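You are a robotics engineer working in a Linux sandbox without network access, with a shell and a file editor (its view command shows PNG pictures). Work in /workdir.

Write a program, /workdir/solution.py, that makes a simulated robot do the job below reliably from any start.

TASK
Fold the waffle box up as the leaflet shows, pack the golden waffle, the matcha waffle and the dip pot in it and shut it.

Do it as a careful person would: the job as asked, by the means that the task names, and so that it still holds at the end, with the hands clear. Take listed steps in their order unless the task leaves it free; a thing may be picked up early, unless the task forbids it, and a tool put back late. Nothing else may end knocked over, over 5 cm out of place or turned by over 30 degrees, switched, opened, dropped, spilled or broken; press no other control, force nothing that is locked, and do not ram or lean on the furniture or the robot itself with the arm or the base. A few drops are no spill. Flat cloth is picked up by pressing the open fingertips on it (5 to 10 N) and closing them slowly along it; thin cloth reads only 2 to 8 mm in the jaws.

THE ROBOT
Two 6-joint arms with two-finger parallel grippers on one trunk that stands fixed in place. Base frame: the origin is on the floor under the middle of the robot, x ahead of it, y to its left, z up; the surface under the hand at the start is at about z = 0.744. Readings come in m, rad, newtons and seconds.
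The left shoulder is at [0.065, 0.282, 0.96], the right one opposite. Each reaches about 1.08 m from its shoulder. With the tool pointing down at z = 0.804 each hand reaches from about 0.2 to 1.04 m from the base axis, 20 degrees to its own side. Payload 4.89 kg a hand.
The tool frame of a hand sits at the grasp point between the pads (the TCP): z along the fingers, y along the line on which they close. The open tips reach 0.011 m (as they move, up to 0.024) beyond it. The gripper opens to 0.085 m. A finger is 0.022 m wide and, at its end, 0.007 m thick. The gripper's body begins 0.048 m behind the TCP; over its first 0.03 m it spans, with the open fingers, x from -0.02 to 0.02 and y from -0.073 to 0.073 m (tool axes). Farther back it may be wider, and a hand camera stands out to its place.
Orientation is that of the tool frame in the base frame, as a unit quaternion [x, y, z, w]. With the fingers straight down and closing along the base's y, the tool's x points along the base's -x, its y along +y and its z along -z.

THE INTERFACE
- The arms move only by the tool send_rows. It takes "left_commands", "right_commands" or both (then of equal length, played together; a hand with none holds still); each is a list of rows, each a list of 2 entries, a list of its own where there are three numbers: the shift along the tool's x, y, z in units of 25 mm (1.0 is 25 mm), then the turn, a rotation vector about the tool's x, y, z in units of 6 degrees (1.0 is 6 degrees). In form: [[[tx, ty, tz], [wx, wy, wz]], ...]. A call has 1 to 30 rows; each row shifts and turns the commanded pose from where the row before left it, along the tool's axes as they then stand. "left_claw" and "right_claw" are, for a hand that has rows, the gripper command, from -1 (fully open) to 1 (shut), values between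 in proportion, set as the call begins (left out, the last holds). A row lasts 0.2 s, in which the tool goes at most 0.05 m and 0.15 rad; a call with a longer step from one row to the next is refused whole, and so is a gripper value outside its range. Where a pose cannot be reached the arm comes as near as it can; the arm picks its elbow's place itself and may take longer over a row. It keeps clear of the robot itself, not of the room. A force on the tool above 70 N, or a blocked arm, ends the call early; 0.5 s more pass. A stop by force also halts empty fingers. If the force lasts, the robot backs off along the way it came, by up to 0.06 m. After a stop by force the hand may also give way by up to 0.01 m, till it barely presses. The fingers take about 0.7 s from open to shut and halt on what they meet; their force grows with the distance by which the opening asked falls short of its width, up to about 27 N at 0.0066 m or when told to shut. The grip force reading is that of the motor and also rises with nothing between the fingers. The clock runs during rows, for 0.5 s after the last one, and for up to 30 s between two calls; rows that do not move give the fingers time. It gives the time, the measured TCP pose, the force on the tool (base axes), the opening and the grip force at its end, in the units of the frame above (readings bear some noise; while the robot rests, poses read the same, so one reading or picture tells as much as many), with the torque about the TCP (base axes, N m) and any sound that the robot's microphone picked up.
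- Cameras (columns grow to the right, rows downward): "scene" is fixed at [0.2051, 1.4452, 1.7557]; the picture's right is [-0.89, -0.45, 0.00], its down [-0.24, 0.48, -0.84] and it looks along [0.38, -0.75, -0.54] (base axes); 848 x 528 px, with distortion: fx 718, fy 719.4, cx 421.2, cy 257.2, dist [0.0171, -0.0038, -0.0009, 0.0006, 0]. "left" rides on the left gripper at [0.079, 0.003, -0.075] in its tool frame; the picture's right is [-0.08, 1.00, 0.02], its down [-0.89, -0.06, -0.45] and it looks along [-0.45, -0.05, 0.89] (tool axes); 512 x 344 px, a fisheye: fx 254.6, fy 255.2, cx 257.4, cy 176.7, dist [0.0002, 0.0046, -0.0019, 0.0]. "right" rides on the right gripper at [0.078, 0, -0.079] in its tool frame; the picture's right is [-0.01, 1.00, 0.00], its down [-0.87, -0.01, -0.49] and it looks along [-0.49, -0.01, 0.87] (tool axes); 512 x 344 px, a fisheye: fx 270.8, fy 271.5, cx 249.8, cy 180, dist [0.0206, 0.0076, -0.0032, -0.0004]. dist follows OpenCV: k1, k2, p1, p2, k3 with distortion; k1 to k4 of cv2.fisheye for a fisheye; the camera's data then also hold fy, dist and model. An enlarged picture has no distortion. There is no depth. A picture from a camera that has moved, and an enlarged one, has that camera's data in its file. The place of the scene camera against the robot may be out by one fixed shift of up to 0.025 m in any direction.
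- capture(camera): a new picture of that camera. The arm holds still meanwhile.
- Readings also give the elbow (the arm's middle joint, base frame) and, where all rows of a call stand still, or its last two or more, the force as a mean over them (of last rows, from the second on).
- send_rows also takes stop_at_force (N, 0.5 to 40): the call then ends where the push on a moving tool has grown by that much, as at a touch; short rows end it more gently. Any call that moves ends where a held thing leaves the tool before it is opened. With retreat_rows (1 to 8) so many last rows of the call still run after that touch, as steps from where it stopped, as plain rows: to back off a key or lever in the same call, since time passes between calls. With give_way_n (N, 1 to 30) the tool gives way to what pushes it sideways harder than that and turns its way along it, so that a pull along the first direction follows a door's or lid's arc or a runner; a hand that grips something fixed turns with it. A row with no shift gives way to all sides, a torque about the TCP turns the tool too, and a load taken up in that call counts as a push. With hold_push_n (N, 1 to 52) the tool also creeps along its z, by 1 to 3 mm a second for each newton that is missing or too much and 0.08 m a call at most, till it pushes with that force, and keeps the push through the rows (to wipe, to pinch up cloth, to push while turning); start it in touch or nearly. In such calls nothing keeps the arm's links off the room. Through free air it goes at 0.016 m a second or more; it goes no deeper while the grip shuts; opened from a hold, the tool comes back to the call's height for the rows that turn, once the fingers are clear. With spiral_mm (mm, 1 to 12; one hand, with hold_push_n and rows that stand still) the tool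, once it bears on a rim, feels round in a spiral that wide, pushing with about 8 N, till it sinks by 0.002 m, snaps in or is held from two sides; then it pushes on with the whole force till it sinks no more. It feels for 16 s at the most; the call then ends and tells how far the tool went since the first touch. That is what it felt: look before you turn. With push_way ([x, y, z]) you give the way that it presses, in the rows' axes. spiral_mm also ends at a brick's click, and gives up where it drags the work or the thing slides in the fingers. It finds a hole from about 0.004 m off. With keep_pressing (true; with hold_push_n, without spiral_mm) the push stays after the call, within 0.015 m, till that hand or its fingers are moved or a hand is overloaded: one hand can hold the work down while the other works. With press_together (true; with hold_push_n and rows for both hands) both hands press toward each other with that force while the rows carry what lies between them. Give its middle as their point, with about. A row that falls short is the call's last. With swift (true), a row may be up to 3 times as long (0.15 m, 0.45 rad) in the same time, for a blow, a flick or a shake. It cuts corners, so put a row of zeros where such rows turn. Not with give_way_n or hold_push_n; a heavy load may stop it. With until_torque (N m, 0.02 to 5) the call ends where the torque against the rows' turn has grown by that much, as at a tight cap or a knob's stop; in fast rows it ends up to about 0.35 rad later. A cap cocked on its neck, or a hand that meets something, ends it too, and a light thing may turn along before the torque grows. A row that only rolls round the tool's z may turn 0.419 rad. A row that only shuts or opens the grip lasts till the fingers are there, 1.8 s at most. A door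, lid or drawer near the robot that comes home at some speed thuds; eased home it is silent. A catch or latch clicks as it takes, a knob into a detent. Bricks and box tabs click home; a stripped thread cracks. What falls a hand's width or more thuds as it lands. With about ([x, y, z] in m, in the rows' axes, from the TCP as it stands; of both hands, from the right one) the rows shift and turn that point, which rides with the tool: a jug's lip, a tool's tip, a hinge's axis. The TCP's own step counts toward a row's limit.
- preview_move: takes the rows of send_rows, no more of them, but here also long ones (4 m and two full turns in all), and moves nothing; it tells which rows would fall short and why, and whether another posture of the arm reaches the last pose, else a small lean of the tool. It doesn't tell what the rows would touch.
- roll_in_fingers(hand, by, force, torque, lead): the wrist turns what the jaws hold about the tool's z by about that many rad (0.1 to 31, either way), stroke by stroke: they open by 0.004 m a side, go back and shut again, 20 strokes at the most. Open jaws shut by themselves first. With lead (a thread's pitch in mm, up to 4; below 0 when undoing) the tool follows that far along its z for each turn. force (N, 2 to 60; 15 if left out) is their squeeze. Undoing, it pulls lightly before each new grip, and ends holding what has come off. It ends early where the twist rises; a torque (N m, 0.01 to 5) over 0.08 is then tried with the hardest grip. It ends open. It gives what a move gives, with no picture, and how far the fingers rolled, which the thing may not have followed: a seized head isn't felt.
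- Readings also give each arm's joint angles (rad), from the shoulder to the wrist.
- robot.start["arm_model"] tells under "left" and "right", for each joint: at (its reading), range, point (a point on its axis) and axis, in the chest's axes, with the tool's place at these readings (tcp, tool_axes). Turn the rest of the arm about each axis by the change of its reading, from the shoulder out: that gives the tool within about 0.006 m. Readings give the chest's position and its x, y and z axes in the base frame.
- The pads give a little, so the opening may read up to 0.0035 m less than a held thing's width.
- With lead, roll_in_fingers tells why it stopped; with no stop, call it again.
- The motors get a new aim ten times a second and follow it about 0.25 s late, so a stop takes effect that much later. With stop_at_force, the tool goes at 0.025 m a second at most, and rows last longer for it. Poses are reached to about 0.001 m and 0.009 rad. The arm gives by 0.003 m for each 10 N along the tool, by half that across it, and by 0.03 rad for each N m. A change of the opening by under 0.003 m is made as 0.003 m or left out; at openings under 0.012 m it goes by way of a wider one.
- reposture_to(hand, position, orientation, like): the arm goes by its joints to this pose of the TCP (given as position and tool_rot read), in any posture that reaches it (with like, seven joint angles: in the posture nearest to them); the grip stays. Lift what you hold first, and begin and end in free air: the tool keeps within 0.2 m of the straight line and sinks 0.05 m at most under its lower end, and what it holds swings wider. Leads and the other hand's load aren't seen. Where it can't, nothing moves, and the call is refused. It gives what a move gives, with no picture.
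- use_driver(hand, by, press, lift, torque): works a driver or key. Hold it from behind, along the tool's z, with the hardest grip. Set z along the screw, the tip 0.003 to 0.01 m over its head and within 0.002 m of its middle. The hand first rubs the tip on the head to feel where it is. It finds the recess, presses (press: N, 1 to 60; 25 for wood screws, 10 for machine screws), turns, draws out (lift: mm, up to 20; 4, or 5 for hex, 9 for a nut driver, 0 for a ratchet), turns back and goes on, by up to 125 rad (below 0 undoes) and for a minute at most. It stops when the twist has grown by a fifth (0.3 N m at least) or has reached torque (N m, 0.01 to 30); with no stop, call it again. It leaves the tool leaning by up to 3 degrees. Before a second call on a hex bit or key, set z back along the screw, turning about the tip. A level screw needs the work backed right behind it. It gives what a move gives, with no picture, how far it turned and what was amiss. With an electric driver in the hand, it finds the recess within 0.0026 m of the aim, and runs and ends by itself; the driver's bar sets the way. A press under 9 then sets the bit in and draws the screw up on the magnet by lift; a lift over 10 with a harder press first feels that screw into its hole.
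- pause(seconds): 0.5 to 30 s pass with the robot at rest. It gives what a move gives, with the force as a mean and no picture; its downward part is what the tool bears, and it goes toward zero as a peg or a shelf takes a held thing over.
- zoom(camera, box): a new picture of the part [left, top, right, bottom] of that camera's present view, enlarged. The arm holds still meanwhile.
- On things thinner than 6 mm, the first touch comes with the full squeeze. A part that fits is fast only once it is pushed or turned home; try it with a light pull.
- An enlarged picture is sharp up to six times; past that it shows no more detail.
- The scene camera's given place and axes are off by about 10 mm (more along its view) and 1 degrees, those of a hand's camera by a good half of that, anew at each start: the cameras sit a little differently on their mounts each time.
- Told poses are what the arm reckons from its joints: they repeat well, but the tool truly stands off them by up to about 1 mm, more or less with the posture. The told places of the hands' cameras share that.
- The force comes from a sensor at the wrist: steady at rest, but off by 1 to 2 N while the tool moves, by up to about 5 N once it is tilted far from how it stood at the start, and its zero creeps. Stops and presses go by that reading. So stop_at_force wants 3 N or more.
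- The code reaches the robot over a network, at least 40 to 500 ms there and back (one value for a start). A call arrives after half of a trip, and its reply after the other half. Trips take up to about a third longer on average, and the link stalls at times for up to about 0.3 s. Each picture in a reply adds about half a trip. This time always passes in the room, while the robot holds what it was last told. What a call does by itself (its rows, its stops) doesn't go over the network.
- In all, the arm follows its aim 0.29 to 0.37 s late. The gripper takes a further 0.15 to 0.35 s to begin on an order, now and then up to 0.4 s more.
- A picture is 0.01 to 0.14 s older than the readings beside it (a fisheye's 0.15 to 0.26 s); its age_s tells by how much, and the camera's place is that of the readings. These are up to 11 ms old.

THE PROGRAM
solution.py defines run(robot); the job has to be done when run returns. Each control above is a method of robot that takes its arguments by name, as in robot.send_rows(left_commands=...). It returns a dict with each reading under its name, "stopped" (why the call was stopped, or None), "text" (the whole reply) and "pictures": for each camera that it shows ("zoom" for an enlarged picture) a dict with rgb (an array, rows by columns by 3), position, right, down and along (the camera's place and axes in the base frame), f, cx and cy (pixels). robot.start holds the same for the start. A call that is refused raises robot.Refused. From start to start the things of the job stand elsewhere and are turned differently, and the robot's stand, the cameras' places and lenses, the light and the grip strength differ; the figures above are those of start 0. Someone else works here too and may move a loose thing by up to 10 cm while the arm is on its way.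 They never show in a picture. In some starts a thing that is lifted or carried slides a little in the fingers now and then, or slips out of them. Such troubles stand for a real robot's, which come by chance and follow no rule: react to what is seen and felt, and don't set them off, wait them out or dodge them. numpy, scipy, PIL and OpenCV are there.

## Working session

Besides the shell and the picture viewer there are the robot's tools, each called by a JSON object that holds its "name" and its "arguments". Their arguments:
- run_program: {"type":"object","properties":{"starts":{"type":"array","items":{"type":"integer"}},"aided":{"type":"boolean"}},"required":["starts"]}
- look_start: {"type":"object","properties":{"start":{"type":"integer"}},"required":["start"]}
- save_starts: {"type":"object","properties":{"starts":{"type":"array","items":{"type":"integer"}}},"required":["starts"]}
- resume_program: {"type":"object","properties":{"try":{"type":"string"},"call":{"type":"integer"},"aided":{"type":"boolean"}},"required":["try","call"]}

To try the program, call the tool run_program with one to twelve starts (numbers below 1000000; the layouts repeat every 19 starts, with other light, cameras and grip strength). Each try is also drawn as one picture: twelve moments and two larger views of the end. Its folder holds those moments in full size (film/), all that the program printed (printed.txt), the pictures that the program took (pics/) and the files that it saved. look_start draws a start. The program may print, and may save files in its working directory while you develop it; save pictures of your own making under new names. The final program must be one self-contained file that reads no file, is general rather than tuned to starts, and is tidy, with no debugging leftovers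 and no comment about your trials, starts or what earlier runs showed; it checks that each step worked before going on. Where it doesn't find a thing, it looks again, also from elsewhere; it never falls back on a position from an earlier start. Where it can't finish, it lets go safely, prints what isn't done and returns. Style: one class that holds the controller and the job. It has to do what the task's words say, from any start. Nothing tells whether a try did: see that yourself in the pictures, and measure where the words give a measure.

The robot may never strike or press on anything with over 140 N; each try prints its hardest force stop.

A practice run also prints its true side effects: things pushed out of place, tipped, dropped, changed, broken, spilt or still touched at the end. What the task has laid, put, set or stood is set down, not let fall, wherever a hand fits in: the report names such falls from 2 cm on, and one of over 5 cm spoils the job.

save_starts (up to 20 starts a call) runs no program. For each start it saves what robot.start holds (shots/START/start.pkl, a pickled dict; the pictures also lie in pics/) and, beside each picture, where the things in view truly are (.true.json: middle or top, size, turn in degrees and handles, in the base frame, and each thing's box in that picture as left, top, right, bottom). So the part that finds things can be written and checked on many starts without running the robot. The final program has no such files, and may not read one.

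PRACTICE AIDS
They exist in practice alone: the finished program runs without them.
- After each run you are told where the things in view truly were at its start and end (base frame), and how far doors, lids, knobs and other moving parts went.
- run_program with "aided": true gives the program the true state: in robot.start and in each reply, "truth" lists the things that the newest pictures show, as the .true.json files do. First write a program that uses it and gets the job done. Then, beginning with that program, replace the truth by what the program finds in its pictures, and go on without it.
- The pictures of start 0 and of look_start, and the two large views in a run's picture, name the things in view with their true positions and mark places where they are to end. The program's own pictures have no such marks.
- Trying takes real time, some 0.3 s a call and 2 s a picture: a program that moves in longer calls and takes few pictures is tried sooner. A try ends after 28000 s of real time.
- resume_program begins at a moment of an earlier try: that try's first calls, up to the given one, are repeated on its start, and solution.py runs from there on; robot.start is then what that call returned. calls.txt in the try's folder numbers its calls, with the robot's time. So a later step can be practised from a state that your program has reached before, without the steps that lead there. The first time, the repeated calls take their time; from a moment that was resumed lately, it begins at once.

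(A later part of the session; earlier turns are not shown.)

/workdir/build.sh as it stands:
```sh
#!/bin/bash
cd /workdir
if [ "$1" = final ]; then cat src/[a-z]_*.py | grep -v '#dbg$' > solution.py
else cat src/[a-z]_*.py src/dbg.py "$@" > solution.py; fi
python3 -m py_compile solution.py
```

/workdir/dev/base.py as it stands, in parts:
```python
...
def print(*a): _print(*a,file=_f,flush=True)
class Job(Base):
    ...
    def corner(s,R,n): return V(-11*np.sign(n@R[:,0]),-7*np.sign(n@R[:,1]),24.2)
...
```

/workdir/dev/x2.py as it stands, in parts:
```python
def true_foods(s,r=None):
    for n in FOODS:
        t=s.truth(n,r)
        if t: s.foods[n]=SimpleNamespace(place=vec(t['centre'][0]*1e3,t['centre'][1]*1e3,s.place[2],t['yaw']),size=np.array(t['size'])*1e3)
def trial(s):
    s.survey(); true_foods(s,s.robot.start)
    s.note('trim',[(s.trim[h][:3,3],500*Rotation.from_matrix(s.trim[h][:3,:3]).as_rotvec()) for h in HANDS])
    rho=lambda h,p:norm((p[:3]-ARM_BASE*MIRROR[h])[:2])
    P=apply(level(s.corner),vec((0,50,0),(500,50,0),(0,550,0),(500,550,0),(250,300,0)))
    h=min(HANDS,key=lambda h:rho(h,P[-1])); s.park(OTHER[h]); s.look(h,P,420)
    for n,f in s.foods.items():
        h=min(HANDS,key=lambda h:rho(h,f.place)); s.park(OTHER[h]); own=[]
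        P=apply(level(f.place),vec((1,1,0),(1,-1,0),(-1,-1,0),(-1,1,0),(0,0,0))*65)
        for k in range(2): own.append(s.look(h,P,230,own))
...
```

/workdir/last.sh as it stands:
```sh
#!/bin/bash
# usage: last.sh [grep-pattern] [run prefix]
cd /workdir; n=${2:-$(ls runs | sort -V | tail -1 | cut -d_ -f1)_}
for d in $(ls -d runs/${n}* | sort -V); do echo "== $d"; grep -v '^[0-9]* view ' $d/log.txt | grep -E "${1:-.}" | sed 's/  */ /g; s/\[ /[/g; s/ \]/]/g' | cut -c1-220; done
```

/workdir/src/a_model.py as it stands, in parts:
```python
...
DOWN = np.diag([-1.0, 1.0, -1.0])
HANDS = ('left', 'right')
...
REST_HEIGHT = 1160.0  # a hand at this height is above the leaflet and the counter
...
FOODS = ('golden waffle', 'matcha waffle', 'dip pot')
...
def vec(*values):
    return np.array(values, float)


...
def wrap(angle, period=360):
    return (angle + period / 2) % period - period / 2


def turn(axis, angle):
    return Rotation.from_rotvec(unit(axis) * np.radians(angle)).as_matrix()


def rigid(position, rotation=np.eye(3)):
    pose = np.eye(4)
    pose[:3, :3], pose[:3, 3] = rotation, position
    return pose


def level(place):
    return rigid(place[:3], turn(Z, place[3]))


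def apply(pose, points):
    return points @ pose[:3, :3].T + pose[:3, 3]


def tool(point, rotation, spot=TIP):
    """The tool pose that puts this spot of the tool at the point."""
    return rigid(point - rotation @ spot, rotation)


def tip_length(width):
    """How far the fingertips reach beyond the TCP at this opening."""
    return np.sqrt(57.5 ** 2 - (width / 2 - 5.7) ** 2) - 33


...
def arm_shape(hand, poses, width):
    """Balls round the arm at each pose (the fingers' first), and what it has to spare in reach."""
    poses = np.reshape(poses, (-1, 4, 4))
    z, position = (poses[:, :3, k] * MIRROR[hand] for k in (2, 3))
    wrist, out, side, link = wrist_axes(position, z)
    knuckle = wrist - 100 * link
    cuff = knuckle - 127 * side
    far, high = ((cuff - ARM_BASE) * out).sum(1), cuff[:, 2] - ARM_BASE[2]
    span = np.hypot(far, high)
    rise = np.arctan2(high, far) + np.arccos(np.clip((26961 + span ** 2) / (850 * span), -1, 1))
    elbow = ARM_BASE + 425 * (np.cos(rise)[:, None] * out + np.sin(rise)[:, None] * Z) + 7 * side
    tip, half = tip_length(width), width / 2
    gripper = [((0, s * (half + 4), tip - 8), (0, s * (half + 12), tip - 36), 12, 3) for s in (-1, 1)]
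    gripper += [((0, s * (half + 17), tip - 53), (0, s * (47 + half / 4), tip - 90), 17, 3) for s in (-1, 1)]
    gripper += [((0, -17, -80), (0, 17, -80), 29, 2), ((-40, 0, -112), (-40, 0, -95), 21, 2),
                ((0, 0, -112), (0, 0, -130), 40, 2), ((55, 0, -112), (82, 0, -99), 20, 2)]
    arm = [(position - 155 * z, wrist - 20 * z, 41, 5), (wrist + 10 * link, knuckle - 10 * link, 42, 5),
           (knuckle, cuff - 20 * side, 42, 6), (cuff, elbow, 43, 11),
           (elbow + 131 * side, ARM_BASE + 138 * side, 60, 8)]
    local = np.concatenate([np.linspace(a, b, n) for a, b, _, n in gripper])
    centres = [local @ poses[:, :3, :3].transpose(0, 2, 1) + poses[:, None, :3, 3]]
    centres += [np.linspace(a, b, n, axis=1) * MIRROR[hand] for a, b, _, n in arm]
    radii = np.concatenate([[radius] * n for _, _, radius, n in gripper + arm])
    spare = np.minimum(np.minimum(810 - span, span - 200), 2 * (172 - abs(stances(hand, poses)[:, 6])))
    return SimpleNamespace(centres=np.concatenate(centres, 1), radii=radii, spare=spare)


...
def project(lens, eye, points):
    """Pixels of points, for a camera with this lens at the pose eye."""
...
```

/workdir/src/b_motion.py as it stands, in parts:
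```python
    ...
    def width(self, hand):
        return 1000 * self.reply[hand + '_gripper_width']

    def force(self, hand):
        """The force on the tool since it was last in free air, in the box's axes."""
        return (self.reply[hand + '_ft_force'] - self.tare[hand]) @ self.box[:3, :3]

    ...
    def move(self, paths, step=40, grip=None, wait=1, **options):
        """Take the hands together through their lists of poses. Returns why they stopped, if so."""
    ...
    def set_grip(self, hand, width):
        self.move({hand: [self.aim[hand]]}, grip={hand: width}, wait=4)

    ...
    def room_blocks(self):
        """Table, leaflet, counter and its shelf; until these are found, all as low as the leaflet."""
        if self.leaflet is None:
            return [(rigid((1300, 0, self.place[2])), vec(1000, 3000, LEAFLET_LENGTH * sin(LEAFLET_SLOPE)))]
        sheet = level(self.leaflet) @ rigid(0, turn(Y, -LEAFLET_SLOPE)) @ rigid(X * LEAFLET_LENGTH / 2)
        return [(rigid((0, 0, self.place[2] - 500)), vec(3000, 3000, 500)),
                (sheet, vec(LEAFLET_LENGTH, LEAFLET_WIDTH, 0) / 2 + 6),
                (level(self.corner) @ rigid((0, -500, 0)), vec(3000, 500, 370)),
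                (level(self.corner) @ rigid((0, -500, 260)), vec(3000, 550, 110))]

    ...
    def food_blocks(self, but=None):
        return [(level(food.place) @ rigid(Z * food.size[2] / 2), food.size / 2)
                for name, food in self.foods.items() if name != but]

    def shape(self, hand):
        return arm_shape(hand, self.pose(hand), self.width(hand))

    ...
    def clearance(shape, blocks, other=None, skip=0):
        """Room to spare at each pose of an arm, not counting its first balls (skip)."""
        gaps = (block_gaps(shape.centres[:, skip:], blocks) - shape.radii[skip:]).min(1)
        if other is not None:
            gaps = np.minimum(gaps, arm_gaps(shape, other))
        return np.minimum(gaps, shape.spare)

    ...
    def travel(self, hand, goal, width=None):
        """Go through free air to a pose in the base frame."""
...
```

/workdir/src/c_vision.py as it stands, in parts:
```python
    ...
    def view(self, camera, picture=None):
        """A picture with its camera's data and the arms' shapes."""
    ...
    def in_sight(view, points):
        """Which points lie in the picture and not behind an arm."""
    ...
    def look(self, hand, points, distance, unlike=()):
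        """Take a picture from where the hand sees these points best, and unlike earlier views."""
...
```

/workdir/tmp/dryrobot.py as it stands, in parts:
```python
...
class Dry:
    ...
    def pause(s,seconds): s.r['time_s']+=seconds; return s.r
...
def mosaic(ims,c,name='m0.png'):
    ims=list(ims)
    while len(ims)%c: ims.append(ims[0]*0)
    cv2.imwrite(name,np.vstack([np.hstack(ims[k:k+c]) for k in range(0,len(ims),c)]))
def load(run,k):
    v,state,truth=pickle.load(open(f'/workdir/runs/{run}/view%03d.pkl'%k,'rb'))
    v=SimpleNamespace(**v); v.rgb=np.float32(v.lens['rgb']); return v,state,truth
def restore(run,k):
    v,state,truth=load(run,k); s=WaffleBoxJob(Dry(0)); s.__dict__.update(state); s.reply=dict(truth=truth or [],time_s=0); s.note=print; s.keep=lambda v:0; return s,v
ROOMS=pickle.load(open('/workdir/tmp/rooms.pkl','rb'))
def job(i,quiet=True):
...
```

{"name": "run_program", "arguments": {"starts": [20,26,37], "aided": true}}

```text
start 20: the program ran to its end; ended at 135 s after 43 calls; force stops 0; side effects: none; picture: runs/044_start20/film.png
truly, at the start (base frame, m): waffle box middle [0.839, 0.011, 0.742], turned 169.0 degrees; golden waffle middle [0.869, -0.385, 0.75], turned -44.0 degrees; waffle box inside top [0.839, 0.009, 0.744], turned 169.0 degrees; matcha waffle middle [0.648, -0.347, 0.75], turned 113.0 degrees; dip pot middle [0.958, -0.382, 0.753], turned 70.0 degrees; waffle box right side middle [0.723, 0.034, 0.742], turned to -0.0 degrees (shut 90.0, open 0.0); waffle box right back ear middle [0.704, -0.067, 0.742], turned to 0.0 degrees (shut 90.0, open 0.0); waffle box right front ear middle [0.743, 0.134, 0.742], turned to -0.0 degrees (shut 90.0, open 0.0); waffle box lid flap middle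 [0.782, -0.278, 0.742], turned to 0.0 degrees (shut 90.0, open 0.0); waffle box right lid wing middle [0.695, -0.169, 0.742], turned to 0.0 degrees (shut 90.0, open 0.0); waffle box back wall middle [0.819, -0.09, 0.742], turned to -0.0 degrees (shut 90.0, open 0.0); waffle box lid middle [0.8, -0.186, 0.742], turned to 0.0 degrees (shut 90.0, open 0.0); waffle box front wall middle [0.859, 0.112, 0.742], turned to -0.0 degrees (shut 90.0, open 0.0); waffle box wall top middle [0.865, 0.142, 0.742], turned to -0.0 degrees (shut 90.0, open 0.0)
truly, at the end (base frame, m): waffle box middle [0.839, 0.011, 0.742], turned 169.0 degrees; golden waffle middle [0.869, -0.385, 0.75], turned -44.0 degrees; waffle box inside top [0.839, 0.009, 0.744], turned 169.0 degrees; matcha waffle middle [0.648, -0.347, 0.75], turned 113.0 degrees; dip pot middle [0.958, -0.382, 0.753], turned 70.0 degrees; waffle box lid flap middle [0.782, -0.278, 0.742], turned to 0.0 degrees (shut 90.0, open 0.0); waffle box left lid wing middle [0.905, -0.21, 0.742], turned to 0.0 degrees (shut 90.0, open 0.0); waffle box lid middle [0.8, -0.186, 0.742], turned to 0.0 degrees (shut 90.0, open 0.0); waffle box left back ear middle [0.935, -0.112, 0.742], turned to 0.0 degrees (shut 90.0, open 0.0); waffle box right lid wing middle [0.695, -0.169, 0.742], turned to 0.0 degrees (shut 90.0, open 0.0); waffle box back wall middle [0.819, -0.09, 0.742], turned to -0.0 degrees (shut 90.0, open 0.0); waffle box right back ear middle [0.704, -0.067, 0.742], turned to 0.0 degrees (shut 90.0, open 0.0); waffle box left side middle [0.955, -0.012, 0.742], turned to -0.0 degrees (shut 90.0, open 0.0); waffle box leaflet middle [1.114, -0.03, 0.873], turned -99.0 degrees
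truly, parts that move: waffle box right side turns from 90 (shut) to 0 (open) degrees: -0 at the start, -0 to -0 on the way, -0 at the end; waffle box right back ear turns from 90 (shut) to 0 (open) degrees: 0 at the start, 0 to 0 on the way, 0 at the end; waffle box right front ear turns from 90 (shut) to 0 (open) degrees: -0 at the start, -0 to -0 on the way, -0 at the end; waffle box lid flap turns from 90 (shut) to 0 (open) degrees: 0 at the start, 0 to 0 on the way, 0 at the end; waffle box right lid wing turns from 90 (shut) to 0 (open) degrees: 0 at the start, 0 to 0 on the way, 0 at the end; waffle box back wall turns from 90 (shut) to 0 (open) degrees: -0 at the start, -0 to -0 on the way, -0 at the end; waffle box lid turns from 90 (shut) to 0 (open) degrees: 0 at the start, 0 to 0 on the way, 0 at the end; waffle box front wall turns from 90 (shut) to 0 (open) degrees: -0 at the start, -0 to -0 on the way, -0 at the end

start 26: the program ran to its end; ended at 246 s after 95 calls; force stops 0; side effects: none; picture: runs/044_start26/film.png
truly, at the start (base frame, m): waffle box middle [0.702, 0.353, 0.734], turned 53.0 degrees; golden waffle middle [0.917, 0.234, 0.742], turned 174.0 degrees; waffle box inside top [0.7, 0.354, 0.736], turned 53.0 degrees; matcha waffle middle [0.884, 0.067, 0.742], turned 32.0 degrees; dip pot middle [0.964, 0.033, 0.744], turned -9.0 degrees; waffle box lid middle [0.542, 0.475, 0.734], turned to 0.0 degrees (shut 90.0, open 0.0); waffle box right lid wing middle [0.604, 0.562, 0.734], turned to 0.0 degrees (shut 90.0, open 0.0); waffle box back wall middle [0.62, 0.416, 0.734], turned to -0.0 degrees (shut 90.0, open 0.0); waffle box lid flap middle [0.468, 0.532, 0.734], turned to 0.0 degrees (shut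 90.0, open 0.0); waffle box right back ear middle [0.692, 0.509, 0.734], turned to 0.0 degrees (shut 90.0, open 0.0); waffle box left lid wing middle [0.474, 0.392, 0.734], turned to 0.0 degrees (shut 90.0, open 0.0); waffle box left back ear middle [0.549, 0.321, 0.734], turned to 0.0 degrees (shut 90.0, open 0.0); waffle box right side middle [0.773, 0.447, 0.734], turned to -0.0 degrees (shut 90.0, open 0.0); waffle box left side middle [0.63, 0.259, 0.734], turned to 0.0 degrees (shut 90.0, open 0.0); waffle box front wall middle [0.784, 0.29, 0.734], turned to -0.0 degrees (shut 90.0, open 0.0); waffle box right front ear middle [0.855, 0.384, 0.734], turned to -0.0 degrees (shut 90.0, open 0.0)
truly, at the end (base frame, m): waffle box middle [0.702, 0.353, 0.734], turned 53.0 degrees; golden waffle middle [0.917, 0.234, 0.742], turned 174.0 degrees; waffle box inside top [0.7, 0.354, 0.736], turned 53.0 degrees; matcha waffle middle [0.885, 0.066, 0.742], turned 32.0 degrees; dip pot middle [0.964, 0.033, 0.744], turned -9.0 degrees; waffle box inner wall middle [0.831, 0.254, 0.734], turned to -0.0 degrees (shut 90.0, open 0.0); waffle box wall top middle [0.808, 0.272, 0.734], turned to -0.0 degrees (shut 90.0, open 0.0); waffle box front wall middle [0.784, 0.29, 0.734], turned to -0.0 degrees (shut 90.0, open 0.0); waffle box left front ear middle [0.712, 0.197, 0.734], turned to -0.0 degrees (shut 90.0, open 0.0); waffle box right front ear middle [0.855, 0.384, 0.734], turned to -0.0 degrees (shut 90.0, open 0.0); waffle box left side middle [0.63, 0.259, 0.734], turned to 0.0 degrees (shut 90.0, open 0.0); waffle box right side middle [0.773, 0.447, 0.734], turned to -0.0 degrees (shut 90.0, open 0.0)
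truly, parts that move: waffle box lid turns from 90 (shut) to 0 (open) degrees: 0 at the start, 0 to 0 on the way, 0 at the end; waffle box right lid wing turns from 90 (shut) to 0 (open) degrees: 0 at the start, 0 to 0 on the way, 0 at the end; waffle box back wall turns from 90 (shut) to 0 (open) degrees: -0 at the start, -0 to -0 on the way, -0 at the end; waffle box lid flap turns from 90 (shut) to 0 (open) degrees: 0 at the start, 0 to 0 on the way, 0 at the end; waffle box right back ear turns from 90 (shut) to 0 (open) degrees: 0 at the start, 0 to 0 on the way, 0 at the end; waffle box left lid wing turns from 90 (shut) to 0 (open) degrees: 0 at the start, 0 to 0 on the way, 0 at the end; waffle box left back ear turns from 90 (shut) to 0 (open) degrees: 0 at the start, 0 to 0 on the way, 0 at the end; waffle box right side turns from 90 (shut) to 0 (open) degrees: -0 at the start, -0 to -0 on the way, -0 at the end

start 37: the program ran to its end; ended at 254 s after 98 calls; force stops 0; side effects: none; picture: runs/044_start37/film.png
truly, at the start (base frame, m): waffle box middle [0.754, 0.427, 0.743], turned 77.0 degrees; golden waffle middle [0.831, 0.11, 0.751], turned -168.0 degrees; waffle box inside top [0.752, 0.427, 0.745], turned 77.0 degrees; matcha waffle middle [1.087, 0.278, 0.751], turned 82.0 degrees; dip pot middle [0.724, 0.191, 0.753], turned 62.0 degrees; waffle box lid middle [0.557, 0.471, 0.743], turned to 0.0 degrees (shut 90.0, open 0.0); waffle box back wall middle [0.653, 0.45, 0.743], turned to -0.0 degrees (shut 90.0, open 0.0); waffle box left lid wing middle [0.531, 0.367, 0.743], turned to 0.0 degrees (shut 90.0, open 0.0); waffle box lid flap middle [0.466, 0.492, 0.743], turned to 0.0 degrees (shut 90.0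, open 0.0); waffle box right lid wing middle [0.578, 0.577, 0.743], turned to 0.0 degrees (shut 90.0, open 0.0); waffle box left back ear middle [0.628, 0.334, 0.743], turned to 0.0 degrees (shut 90.0, open 0.0); waffle box right back ear middle [0.68, 0.565, 0.743], turned to 0.0 degrees (shut 90.0, open 0.0); waffle box left side middle [0.728, 0.312, 0.743], turned to -0.0 degrees (shut 90.0, open 0.0); waffle box right side middle [0.78, 0.542, 0.743], turned to -0.0 degrees (shut 90.0, open 0.0); waffle box front wall middle [0.854, 0.404, 0.743], turned to -0.0 degrees (shut 90.0, open 0.0); waffle box left front ear middle [0.828, 0.289, 0.743], turned to -0.0 degrees (shut 90.0, open 0.0)
truly, at the end (base frame, m): waffle box middle [0.754, 0.427, 0.743], turned 77.0 degrees; golden waffle middle [0.831, 0.111, 0.751], turned -168.0 degrees; waffle box inside top [0.752, 0.427, 0.745], turned 77.0 degrees; matcha waffle middle [1.087, 0.278, 0.751], turned 82.0 degrees; dip pot middle [0.725, 0.192, 0.753], turned 62.0 degrees; waffle box left side middle [0.728, 0.312, 0.743], turned to -0.0 degrees (shut 90.0, open 0.0); waffle box left front ear middle [0.828, 0.289, 0.743], turned to -0.0 degrees (shut 90.0, open 0.0); waffle box left back ear middle [0.628, 0.334, 0.743], turned to 0.0 degrees (shut 90.0, open 0.0); waffle box front wall middle [0.854, 0.404, 0.743], turned to -0.0 degrees (shut 90.0, open 0.0); waffle box wall top middle [0.884, 0.397, 0.743], turned to -0.0 degrees (shut 90.0, open 0.0); waffle box left lid wing middle [0.531, 0.367, 0.743], turned to 0.0 degrees (shut 90.0, open 0.0); waffle box back wall middle [0.653, 0.45, 0.743], turned to -0.0 degrees (shut 90.0, open 0.0); waffle box inner wall middle [0.912, 0.391, 0.743],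 turned to -0.0 degrees (shut 90.0, open 0.0); waffle box lid middle [0.557, 0.471, 0.743], turned to 0.0 degrees (shut 90.0, open 0.0); waffle box right side middle [0.78, 0.542, 0.743], turned to -0.0 degrees (shut 90.0, open 0.0); waffle box right front ear middle [0.88, 0.519, 0.743], turned to -0.0 degrees (shut 90.0, open 0.0)
truly, parts that move: waffle box lid turns from 90 (shut) to 0 (open) degrees: 0 at the start, 0 to 0 on the way, 0 at the end; waffle box back wall turns from 90 (shut) to 0 (open) degrees: -0 at the start, -0 to -0 on the way, -0 at the end; waffle box left lid wing turns from 90 (shut) to 0 (open) degrees: 0 at the start, 0 to 0 on the way, 0 at the end; waffle box lid flap turns from 90 (shut) to 0 (open) degrees: 0 at the start, 0 to 0 on the way, 0 at the end; waffle box right lid wing turns from 90 (shut) to 0 (open) degrees: 0 at the start, 0 to 0 on the way, 0 at the end; waffle box left back ear turns from 90 (shut) to 0 (open) degrees: 0 at the start, 0 to 0 on the way, 0 at the end; waffle box right back ear turns from 90 (shut) to 0 (open) degrees: 0 at the start, 0 to 0 on the way, 0 at the end; waffle box left side turns from 90 (shut) to 0 (open) degrees: -0 at the start, -0 to -0 on the way, -0 at the end
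```

```bash
cd /workdir; ./last.sh | sed 's/array//g'
```

```text
== runs/044_start20
0 spot_blank (np.float32(0.5868516), ([834., 2., 744., 168.]))
26 fit_box share 0.87 n 1252 rms 0.18 [837.6 10.8 743.6 169.] true-est [-1.3 -0.5 -3.1] yaw 0.0 t0
26 room [599.7 -644.7 743.6 1.5] [1017. -13.9 743.6 -8.6]
54 fit_box share 0.84 n 2243 rms 0.24 [838.3 10.2 740.9 168.9] true-est [-0.5 -0.9 -0.4] yaw 0.1 t0
54 room [600.5 -649.3 740.9 1.5] [1018. -15.5 740.9 -8.6]
82 fit_box share 0.80 n 2809 rms 0.28 [838.5 10.2 741.2 168.9] true-est [-0.3 -0.9 -0.7] yaw 0.1 t0
113 fit_box share 0.79 n 3355 rms 0.27 [838.5 10.3 740.8 168.9] true-est [-0.3 -0.8 -0.3] yaw 0.1 t0
113 trim [(([1. , 4.4, 10.]), ([-1.9, 4.7, 1.9])), (([-0.4, 0.4, -12.9]), ([-1.3, -5.7, 0.1]))]
135 >> ['the right forearm leant on something, up to 76 N', 'hardest press of base, trunk or arm so far: 71 N', 'stopped in row 21 (right hand): the arm was blocked (forearm on something outside); the commanded pose is n
135 Traceback (most recent call last):
 File "solution.py", line 706, in run
 try: trial(s)
 ~~~~~^^^
 File "solution.py", line 721, in trial
 for k in range(2): own.append(s.look(h,P,230,own))
 ~~~~~~^^^^^^^^^^^^^
 File "solution.py", line 486, in look
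 self.travel(hand, poses[max(scores, key=scores.get)], OPEN)
 ~~~~~~~~~~~^^^^^^^^^^^^^^^^^^^^^^^^^^^^^^^^^^^^^^^^^^^^^^^^
 File "solution.py", line 399, in travel
 raise RuntimeError(f'the {hand} arm stopped: {stopped}')
RuntimeError: the right arm stopped: stopped in row 21 (right hand): the arm was blocked (forearm on something outside); the commanded pose is now the measured one
== runs/044_start26
0 spot_blank (np.float32(0.56537265), ([698., 354., 744., 54.]))
29 fit_box share 0.94 n 1349 rms 0.21 [701.8 353.4 731.7 52.6] true-est [-0.3 -0.4 0.8] yaw 0.4 t0
29 room [895.3 -133.3 731.7 39.] [855.1 539.9 731.7 41.6]
63 fit_box share 0.89 n 2318 rms 0.24 [701.5 353.4 731.4 52.7] true-est [0. -0.6 1.1] yaw 0.3 t0
63 room [893.5 -133.2 731.4 39.] [858. 540.5 731.4 41.2]
88 fit_box share 0.89 n 3369 rms 0.24 [701.3 353.4 731.8 52.7] true-est [0. -0.8 0.7] yaw 0.3 t0
117 fit_box share 0.88 n 3935 rms 0.26 [701.5 353.4 731.8 52.7] true-est [-0. -0.7 0.7] yaw 0.3 t0
117 trim [(([6.1, 2.1, 2.]), ([-0.3, -1.5, 3.8])), (([1.8, 0.4, -2.1]), ([-2.6, 0.7, -0.2]))]
135 golden waffle [105. 50. 19.] gap 42.20095357312255
173 | 3: 3.30 0.1 3.30 0.0 | 2: 2.50 0.1 2.50 0.1 | 1: 1.10 0.1 1.10 0.1 | 0: 0.30 0.1 0.30 0.0 | -1: -0.40 0.4 -0.40 0.6
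175 lifted ([0.75, 0.769], 0) [-0.6 -0.5 -1.1] -0.40 1.0
193 matcha waffle [105. 50. 19.] gap 22.5263639789315
225 >> ['stopped in row 5 (left hand): the held thing left the tool; the commanded pose is now the measured one']
227 | 2: 2.50 0.1 2.50 0.0 | 0: 0.30 0.0 0.30 0.1 | -1: -0.40 0.8 -0.40 0.4 | -2: -1.50 0.0 -1.20 1.4
229 lifted ([0.751, 0.77], 0) [-0.1 0.1 -0.9] -1.20 1.3
== runs/044_start37
0 spot_blank (np.float32(0.66013676), ([758., 430., 744., 78.]))
37 fit_box share 0.93 n 1382 rms 0.18 [753.5 426.5 741.1 76.9] true-est [0.6 -0.4 0.4] yaw 0.1 t0
37 room [902.1 -78.9 741.1 43.] [890. 607. 741.1 36.6]
69 fit_box share 0.83 n 2154 rms 0.26 [753.2 427.1 741.8 77.2] true-est [0.1 -0.8 -0.3] yaw -0.2 t0
69 room [903.1 -79.8 741.8 43.] [889.2 610.9 741.8 37.]
90 fit_box share 0.82 n 3068 rms 0.28 [753. 427.3 742.1 77.3] true-est [-0.1 -1.1 -0.6] yaw -0.3 t0
118 fit_box share 0.79 n 3607 rms 0.29 [753.1 427.1 741.9 77.3] true-est [0.1 -0.9 -0.4] yaw -0.3 t0
118 trim [(([-0.5, 2.5, 3.9]), ([4.6, -1.1, -0.6])), (([4.6, -2.7, 10.2]), ([-1. , -1.3, 1.8]))]
137 golden waffle [102. 48. 19.] gap 69.75326277041746
175 | 3: 3.30 0.0 3.30 0.1 | 2: 2.30 0.0 2.30 0.1 | 1: 1.30 0.1 1.30 0.1 | 0: 0.30 0.1 0.30 0.1 | -1: -0.40 0.2 -0.40 0.7
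177 lifted ([0.757, 0.776], 0) [-0.7 1.2 -0.6] -0.40 0.1
213 dip pot [50. 50. 23.] gap 77.533580085037
246 | 2: 2.40 0.1 2.40 0.1 | 1: 1.30 0.0 1.30 0.0 | 0: 0.30 0.0 0.30 0.0 | -1: -0.70 0.1 -0.70 0.1
248 lifted ([0.742, 0.765], 0) [-0.5 0.3 -1.] -0.70 0.1
```

```bash
cd /workdir && ls runs/044_start20/film runs/044_start20 | head -50 | tr '\n' ' '; python3 - <<'EOF'
import cv2
im=cv2.imread('/workdir/runs/044_start20/film.png'); print(im.shape)
h=im.shape[0]
cv2.imwrite('/workdir/tmp/a.png',im[int(h*.58):])
EOF
```

```text
runs/044_start20: calls.txt film film.png log.txt pics printed.txt solution.py view001.pkl view002.pkl view003.pkl view004.pkl view005.pkl view006.pkl view007.pkl view008.pkl view009.pkl view010.pkl view011.pkl view012.pkl view013.pkl view014.pkl view015.pkl view016.pkl view017.pkl view018.pkl  runs/044_start20/film: 00_0s.png 01_16s.png 02_22s.png 03_34s.png 04_47s.png 05_64s.png 06_71s.png 07_88s.png 08_105s.png 09_119s.png 10_126s.png 11_135s.png (1000, 1280, 3)
```

View /workdir/tmp/a.png

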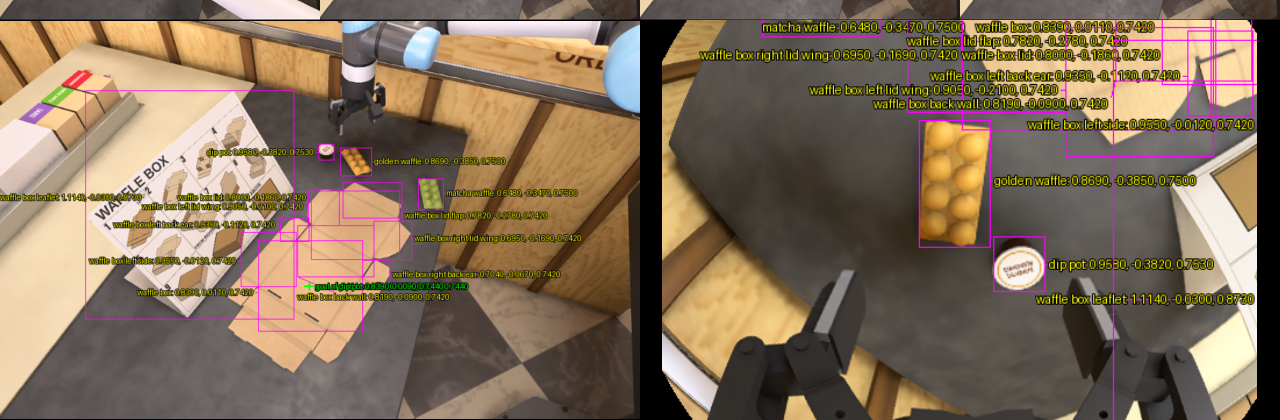

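```bash
cd /workdir && cat > tmp/t4.py <<'EOF'
exec(open('/workdir/tmp/dryrobot.py').read())
run='044_start20'
s=job(1); v,state,_=load(run,18); s.__dict__.update(state)
for h in HANDS:
    s.robot.r[h+'_position']=s.aim[h][:3,3]/1e3; s.robot.r[h+'_tool_rot']=Rotation.from_matrix(s.aim[h][:3,:3]).as_quat()
s.reply=s.robot.r; s.keep=lambda v:0
f=s.foods['golden waffle']; P=apply(level(f.place),vec((1,1,0),(1,-1,0),(-1,-1,0),(-1,1,0),(0,0,0))*65)
s.look('right',P,230,[v])
sh=s.shape('right'); C=apply(inv(level(s.corner)),sh.centres[0])
print(np.c_[C,sh.radii][34:50:1].round())
for i in (1,3,7,13,12):
    for t in job(i).reply['truth']:
        if 'waffle' not in t['name'] and 'pot' not in t['name']: print(i,t['name'],apply(inv(level(job(i).corner)),np.array(t['centre'])*1e3),t['size'])
ims=[]
for i in (1,13,0,16):
    q=job(i); view=q.view('scene'); im=np.uint8(view.rgb)[:,:,::-1].copy()
    for y,z,c in ((0,0,(0,0,255)),(50,370,(0,255,0)),(0,370,(255,0,0))):
        p=project(view.lens,view.eye,apply(level(q.corner),np.array([(x,y,z) for x in range(-800,900,200)],float)))
        for a in p: cv2.circle(im,tuple(int(b) for b in a),3,c,-1)
    ims.append(im[:330])
mosaic(ims,2)
EOF
python3 tmp/t4.py
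```

```text
[[ 170.  142.  398.   42.]
 [ 165.  113.  398.   42.]
 [ 168.  132.  398.   43.]
 [ 131.  139.  407.   43.]
 [  93.  145.  416.   43.]
 [  55.  151.  425.   43.]
 [  18.  158.  434.   43.]
 [ -20.  164.  442.   43.]
 [ -57.  170.  451.   43.]
 [ -95.  177.  460.   43.]
 [-133.  183.  469.   43.]
 [-170.  189.  478.   43.]
 [-208.  196.  487.   43.]
 [-186.  325.  487.   60.]
 [-233.  333.  449.   60.]
 [-279.  340.  411.   60.]]
```

View /workdir/tmp/m0.png

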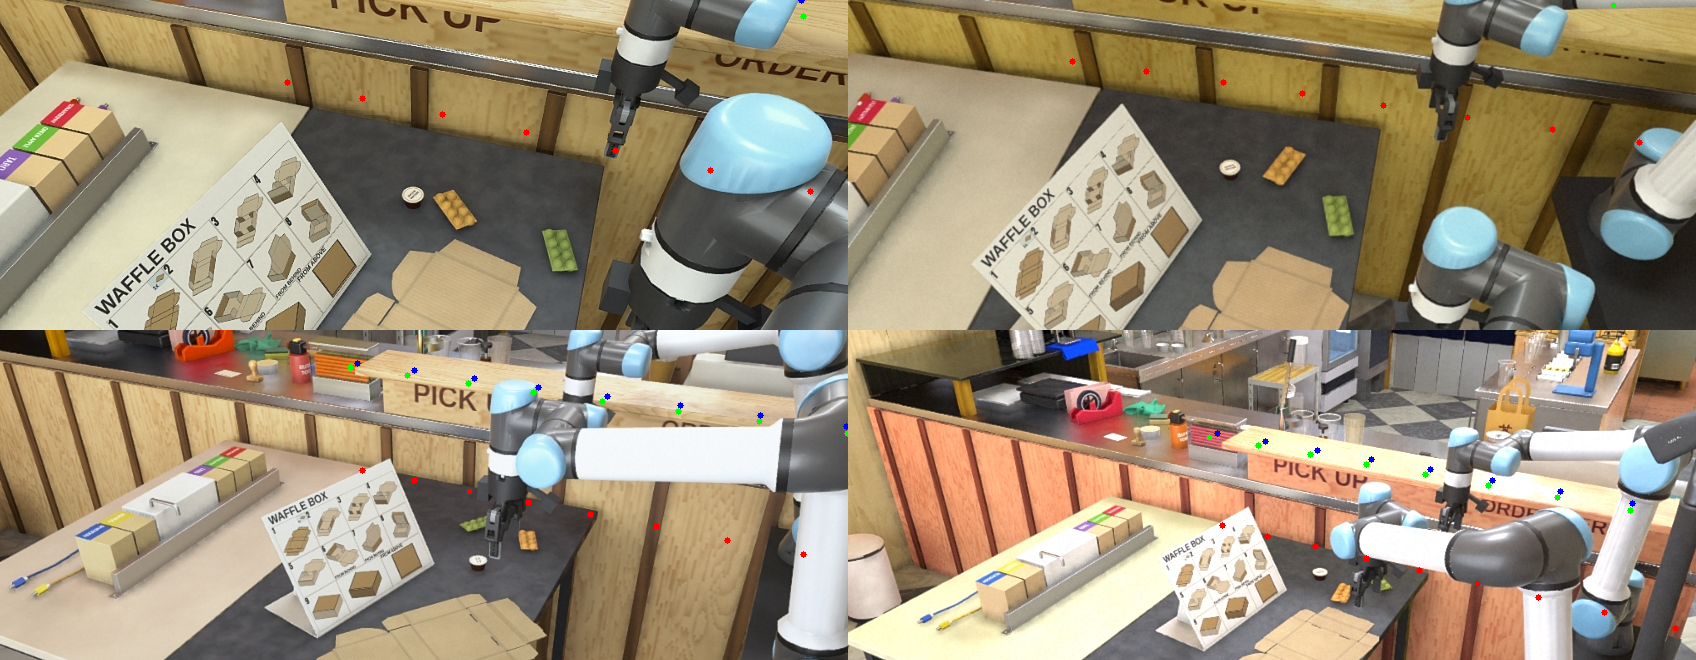

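```bash
cd /workdir && tail -3 runs/044_start20/calls.txt && cat > tmp/t4.py <<'EOF'
exec(open('/workdir/tmp/dryrobot.py').read())
ims=[];c=[]
for run in ('044_start20','044_start26','044_start37','041_start8'):
    n=len([f for f in os.listdir('/workdir/runs/'+run) if f.startswith('view')])
    s,_=restore(run,n)
    for k in range(1,n+1):
        v=load(run,k)[0]; v.eye=v.told@s.trim[v.camera]
        P=apply(level(s.corner),np.array([(x,60,360) for x in range(-600,700,25)],float))
        m=s.in_sight(v,P).sum()
        if m>3: c.append((m,run,k,v,s))
c.sort(key=lambda a:-a[0])
for m,run,k,v,s in c[:6]:
    im=np.uint8(v.rgb)[:,:,::-1].copy(); e=apply(inv(level(s.corner)),v.eye[:3,3]); print(run,k,e)
    for y,z,col in ((0,0,(0,0,255)),(50,370,(0,255,0)),(100,370,(255,0,0))):
        P=apply(level(s.corner),np.array([(x,y,z) for x in range(-800,900,20)],float)); P=P[(P-v.eye[:3,3])@v.eye[:3,2]>10]
        for a in project(v.lens,v.eye,P): cv2.circle(im,tuple(int(b) for b in a),2,col,-1)
    ims.append(im)
mosaic(ims,3)
EOF
python3 tmp/t4.py
```

```text
41 129.6 s send_rows
42 129.6 s capture
43 135.3 s send_rows
044_start26 13 [-51.8 712.2 254.5]
041_start8 2 [-374.4  -32.2  474.7]
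044_start20 4 [132.4 792.  418.8]
```

View /workdir/tmp/m0.png

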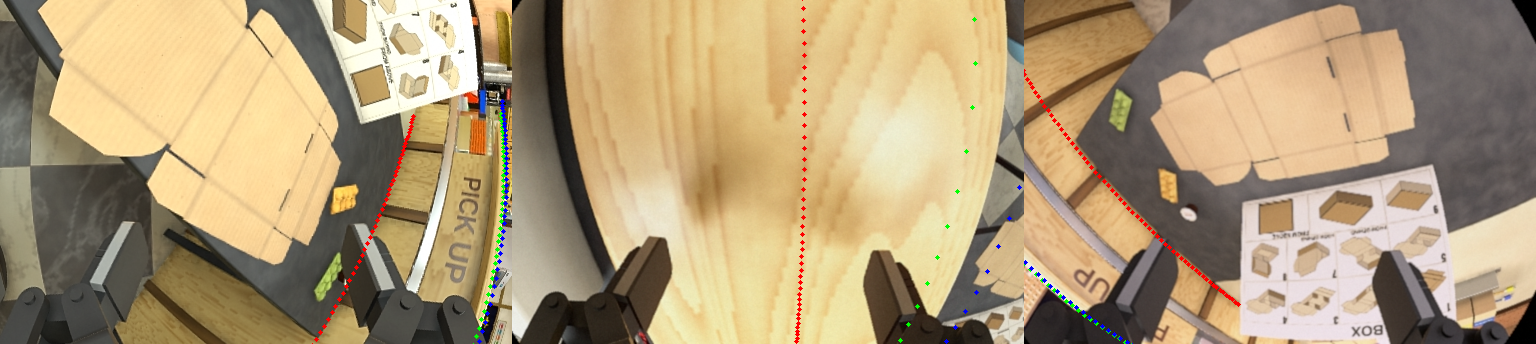

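```bash
cd /workdir && sed -i 's/rigid((0, -500, 260)), vec(3000, 550, 110))/rigid((0, -500, 255)), vec(3000, 585, 110))/' src/b_motion.py && sed -i 's/(knuckle, cuff - 20 \* side, 42, 6)/(knuckle, cuff - 35 * side, 43, 6)/' src/a_model.py
./build.sh dev/x2.py; cat > tmp/t4.py <<'EOF'
exec(open('/workdir/tmp/dryrobot.py').read())
ims=[]
for run,ks in (('044_start20',(17,18)),('044_start26',(17,18,20,21,24)),('044_start37',(17,19,21,23,25))):
    for k in ks: ims.append(np.uint8(load(run,k)[0].rgb)[:,:,::-1])
mosaic(ims,4)
EOF
python3 tmp/t4.py
```

```text
(no output)
```

View /workdir/tmp/m0.png

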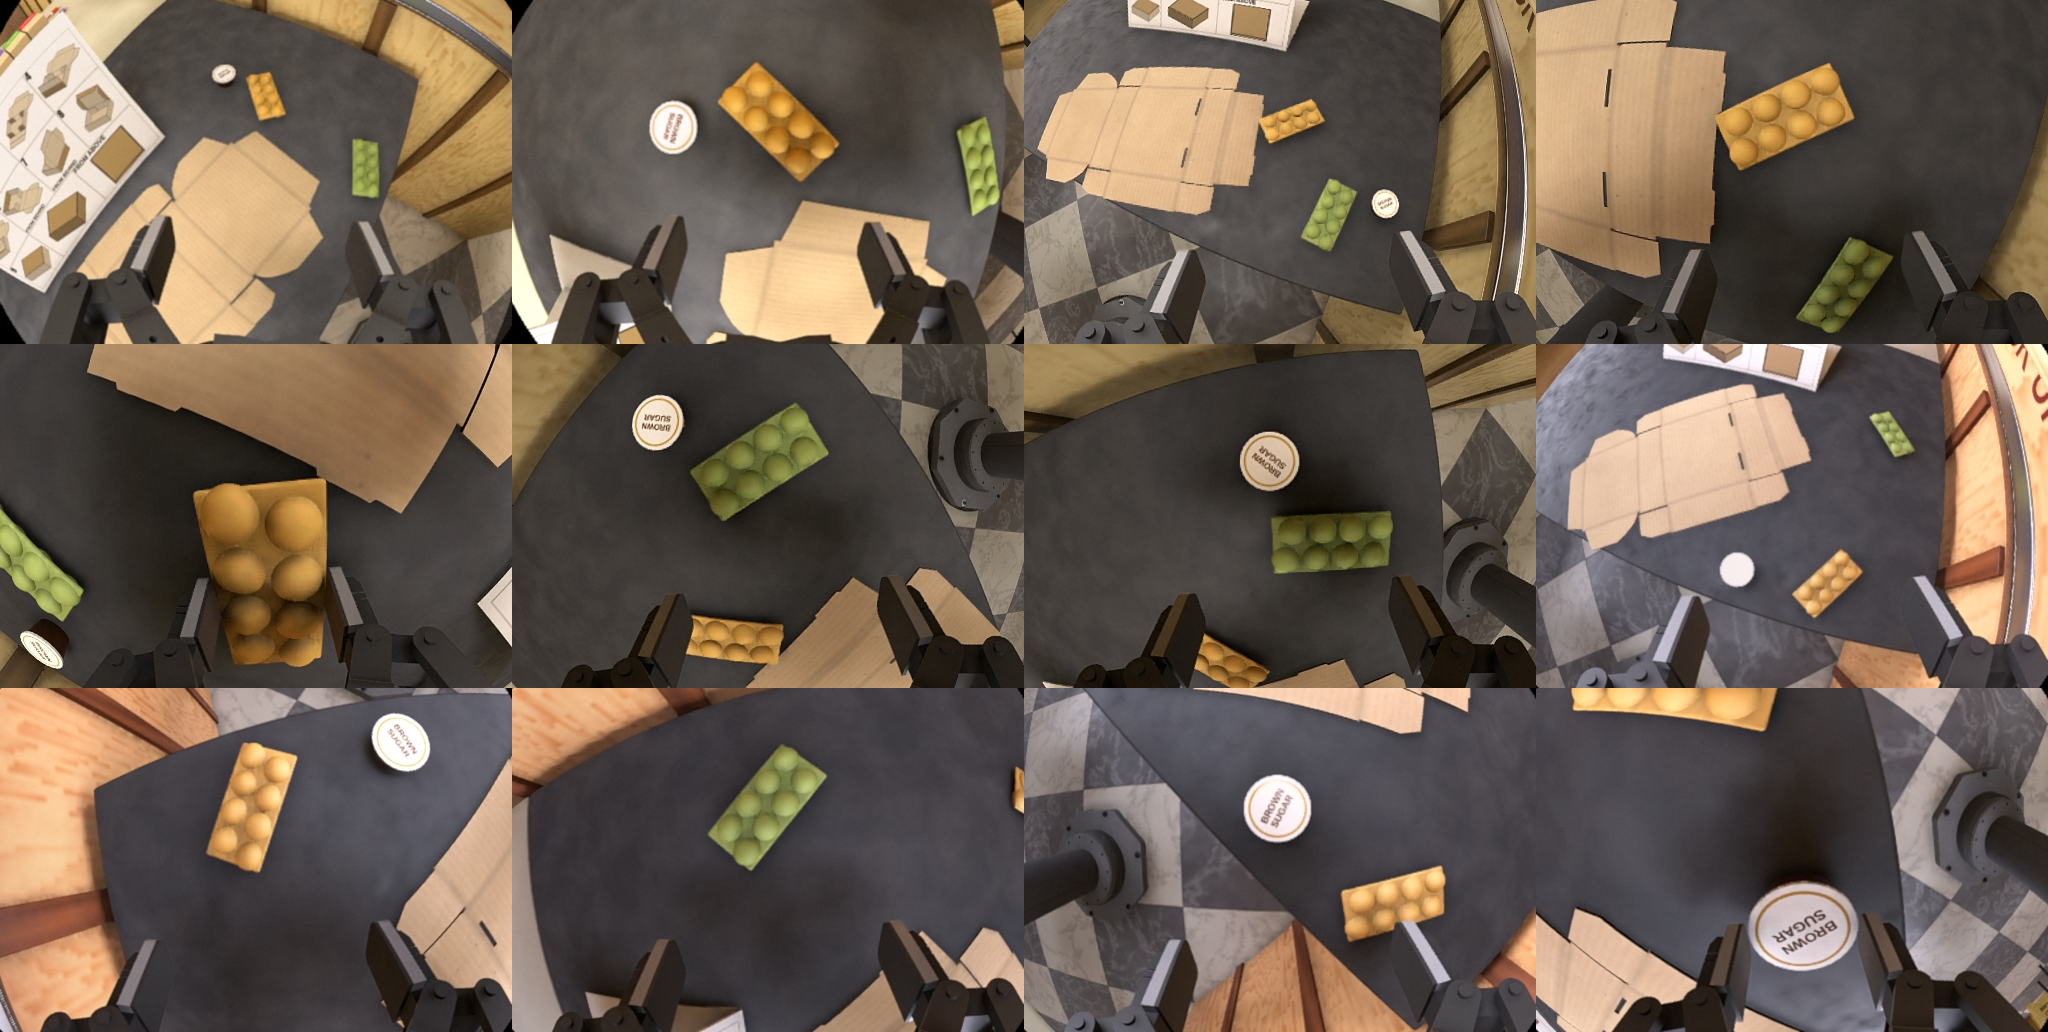

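```bash
cd /workdir && python3 - <<'EOF'
import pickle,numpy as np
R=pickle.load(open('tmp/rooms.pkl','rb'))
t="ROOMS_="+repr([[np.round(a,1).tolist() for a in R[i]] for i in range(19)])+"""
def true_foods(s,r=None):
    for n in FOODS:
        t=s.truth(n,r)
        if t: s.foods[n]=SimpleNamespace(place=vec(t['centre'][0]*1e3,t['centre'][1]*1e3,t['foot_top_z'][0]*1e3,t['yaw']),size=np.array(t['size'])*1e3)
def true_place(s):
    t=s.truth('waffle box'); s.place=np.r_[np.array(t['centre'])*1e3-1.5*Z,t['yaw']]; s.place[:3]=apply(s.box,.8*Y)
def cheat(s):
    for h in HANDS: s.view(h,s.robot.start['pictures'][h])
    true_place(s); true_foods(s)
    _,s.corner,s.leaflet=map(np.array,min(ROOMS_,key=lambda r:norm(r[0][:2]-s.place[:2])+abs(wrap(r[0][3]-s.place[3]))))
    s.corner[2]=s.leaflet[2]=s.place[2]
"""
open('src/dbg.py','a').write(t)
EOF
cat > dev/x3.py <<'EOF'
def trial(s):
    cheat(s); h='right'; deep=s.place[3]<-90
    s.move({hand: [rigid(Z * max(0, REST_HEIGHT - aim[2, 3])) @ aim] for hand, aim in s.aim.items()})
    for n,f in s.foods.items():
        W=f.size[1]; L=level(f.place)
        C=[L@tool(Z*7,turn(Z,a)@DOWN,Z*tip_length(W)) for a in (range(0,360,30) if 'pot' in n else (0,180))]
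        g=s.clearance(arm_shape(h,C,W+12),s.room_blocks()[1:]+s.food_blocks(n)); G=C[np.argmax(g)]
        s.note(n,f.size,'gap',g.max())
        if g.max()<5: continue
        s.travel(h,rigid(Z*60)@G,W+14); s.move({h:[G]},step=15)
        o=''
        top={FOODS[0]:(3,5),FOODS[1]:(4,7),FOODS[2]:(4,7)}[n][int(deep)]
        for d in range(1,top+1):
            s.set_grip(h,W+7); s.pause(.5); s.set_grip(h,W-d); s.pause(.5); o+=' |%g: %.1f %.1f'%(d,s.width(h)-W,s.reply[h+'_grasp_force']); s.pause(1); o+=' %.1f'%(s.reply[h+'_grasp_force'])
        s.note(o)
        s.move({h:[rigid(Z*18)@G]},step=15,wait=5); s.view(h); t=s.truth(n); s.note('lifted',t and (t['foot_top_z'],t['tilt']),s.force(h),'%.2f %.1f'%(s.width(h)-W,s.reply[h+'_grasp_force']))
        s.move({h:[G]},step=15); s.set_grip(h,W+12); s.pause(.5); s.move({h:[rigid(Z*60)@G]})
EOF
./build.sh dev/x3.py; cat > tmp/t3.py <<'EOF'
exec(open('/workdir/tmp/dryrobot.py').read())
for i in map(int,sys.argv[1:]):
    s=job(i); s.note=lambda *a:print(i,*a)
    try: trial(s)
    except RuntimeError as e: print(i,e)
EOF
python3 tmp/t3.py 4 6 | grep -v -E '\||lifted'
```

```text
4 golden waffle [108.  51.  22.] gap -0.37885891158987306
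4 matcha waffle [108.  51.  22.] gap -93.22722731336967
4 dip pot [49. 49. 26.] gap 23.973579993662838
6 golden waffle [102.  48.  22.] gap 23.690236195410762
6 matcha waffle [102.  48.  22.] gap 12.14540330387672
6 dip pot [51. 51. 26.] gap 44.847778168580476
```

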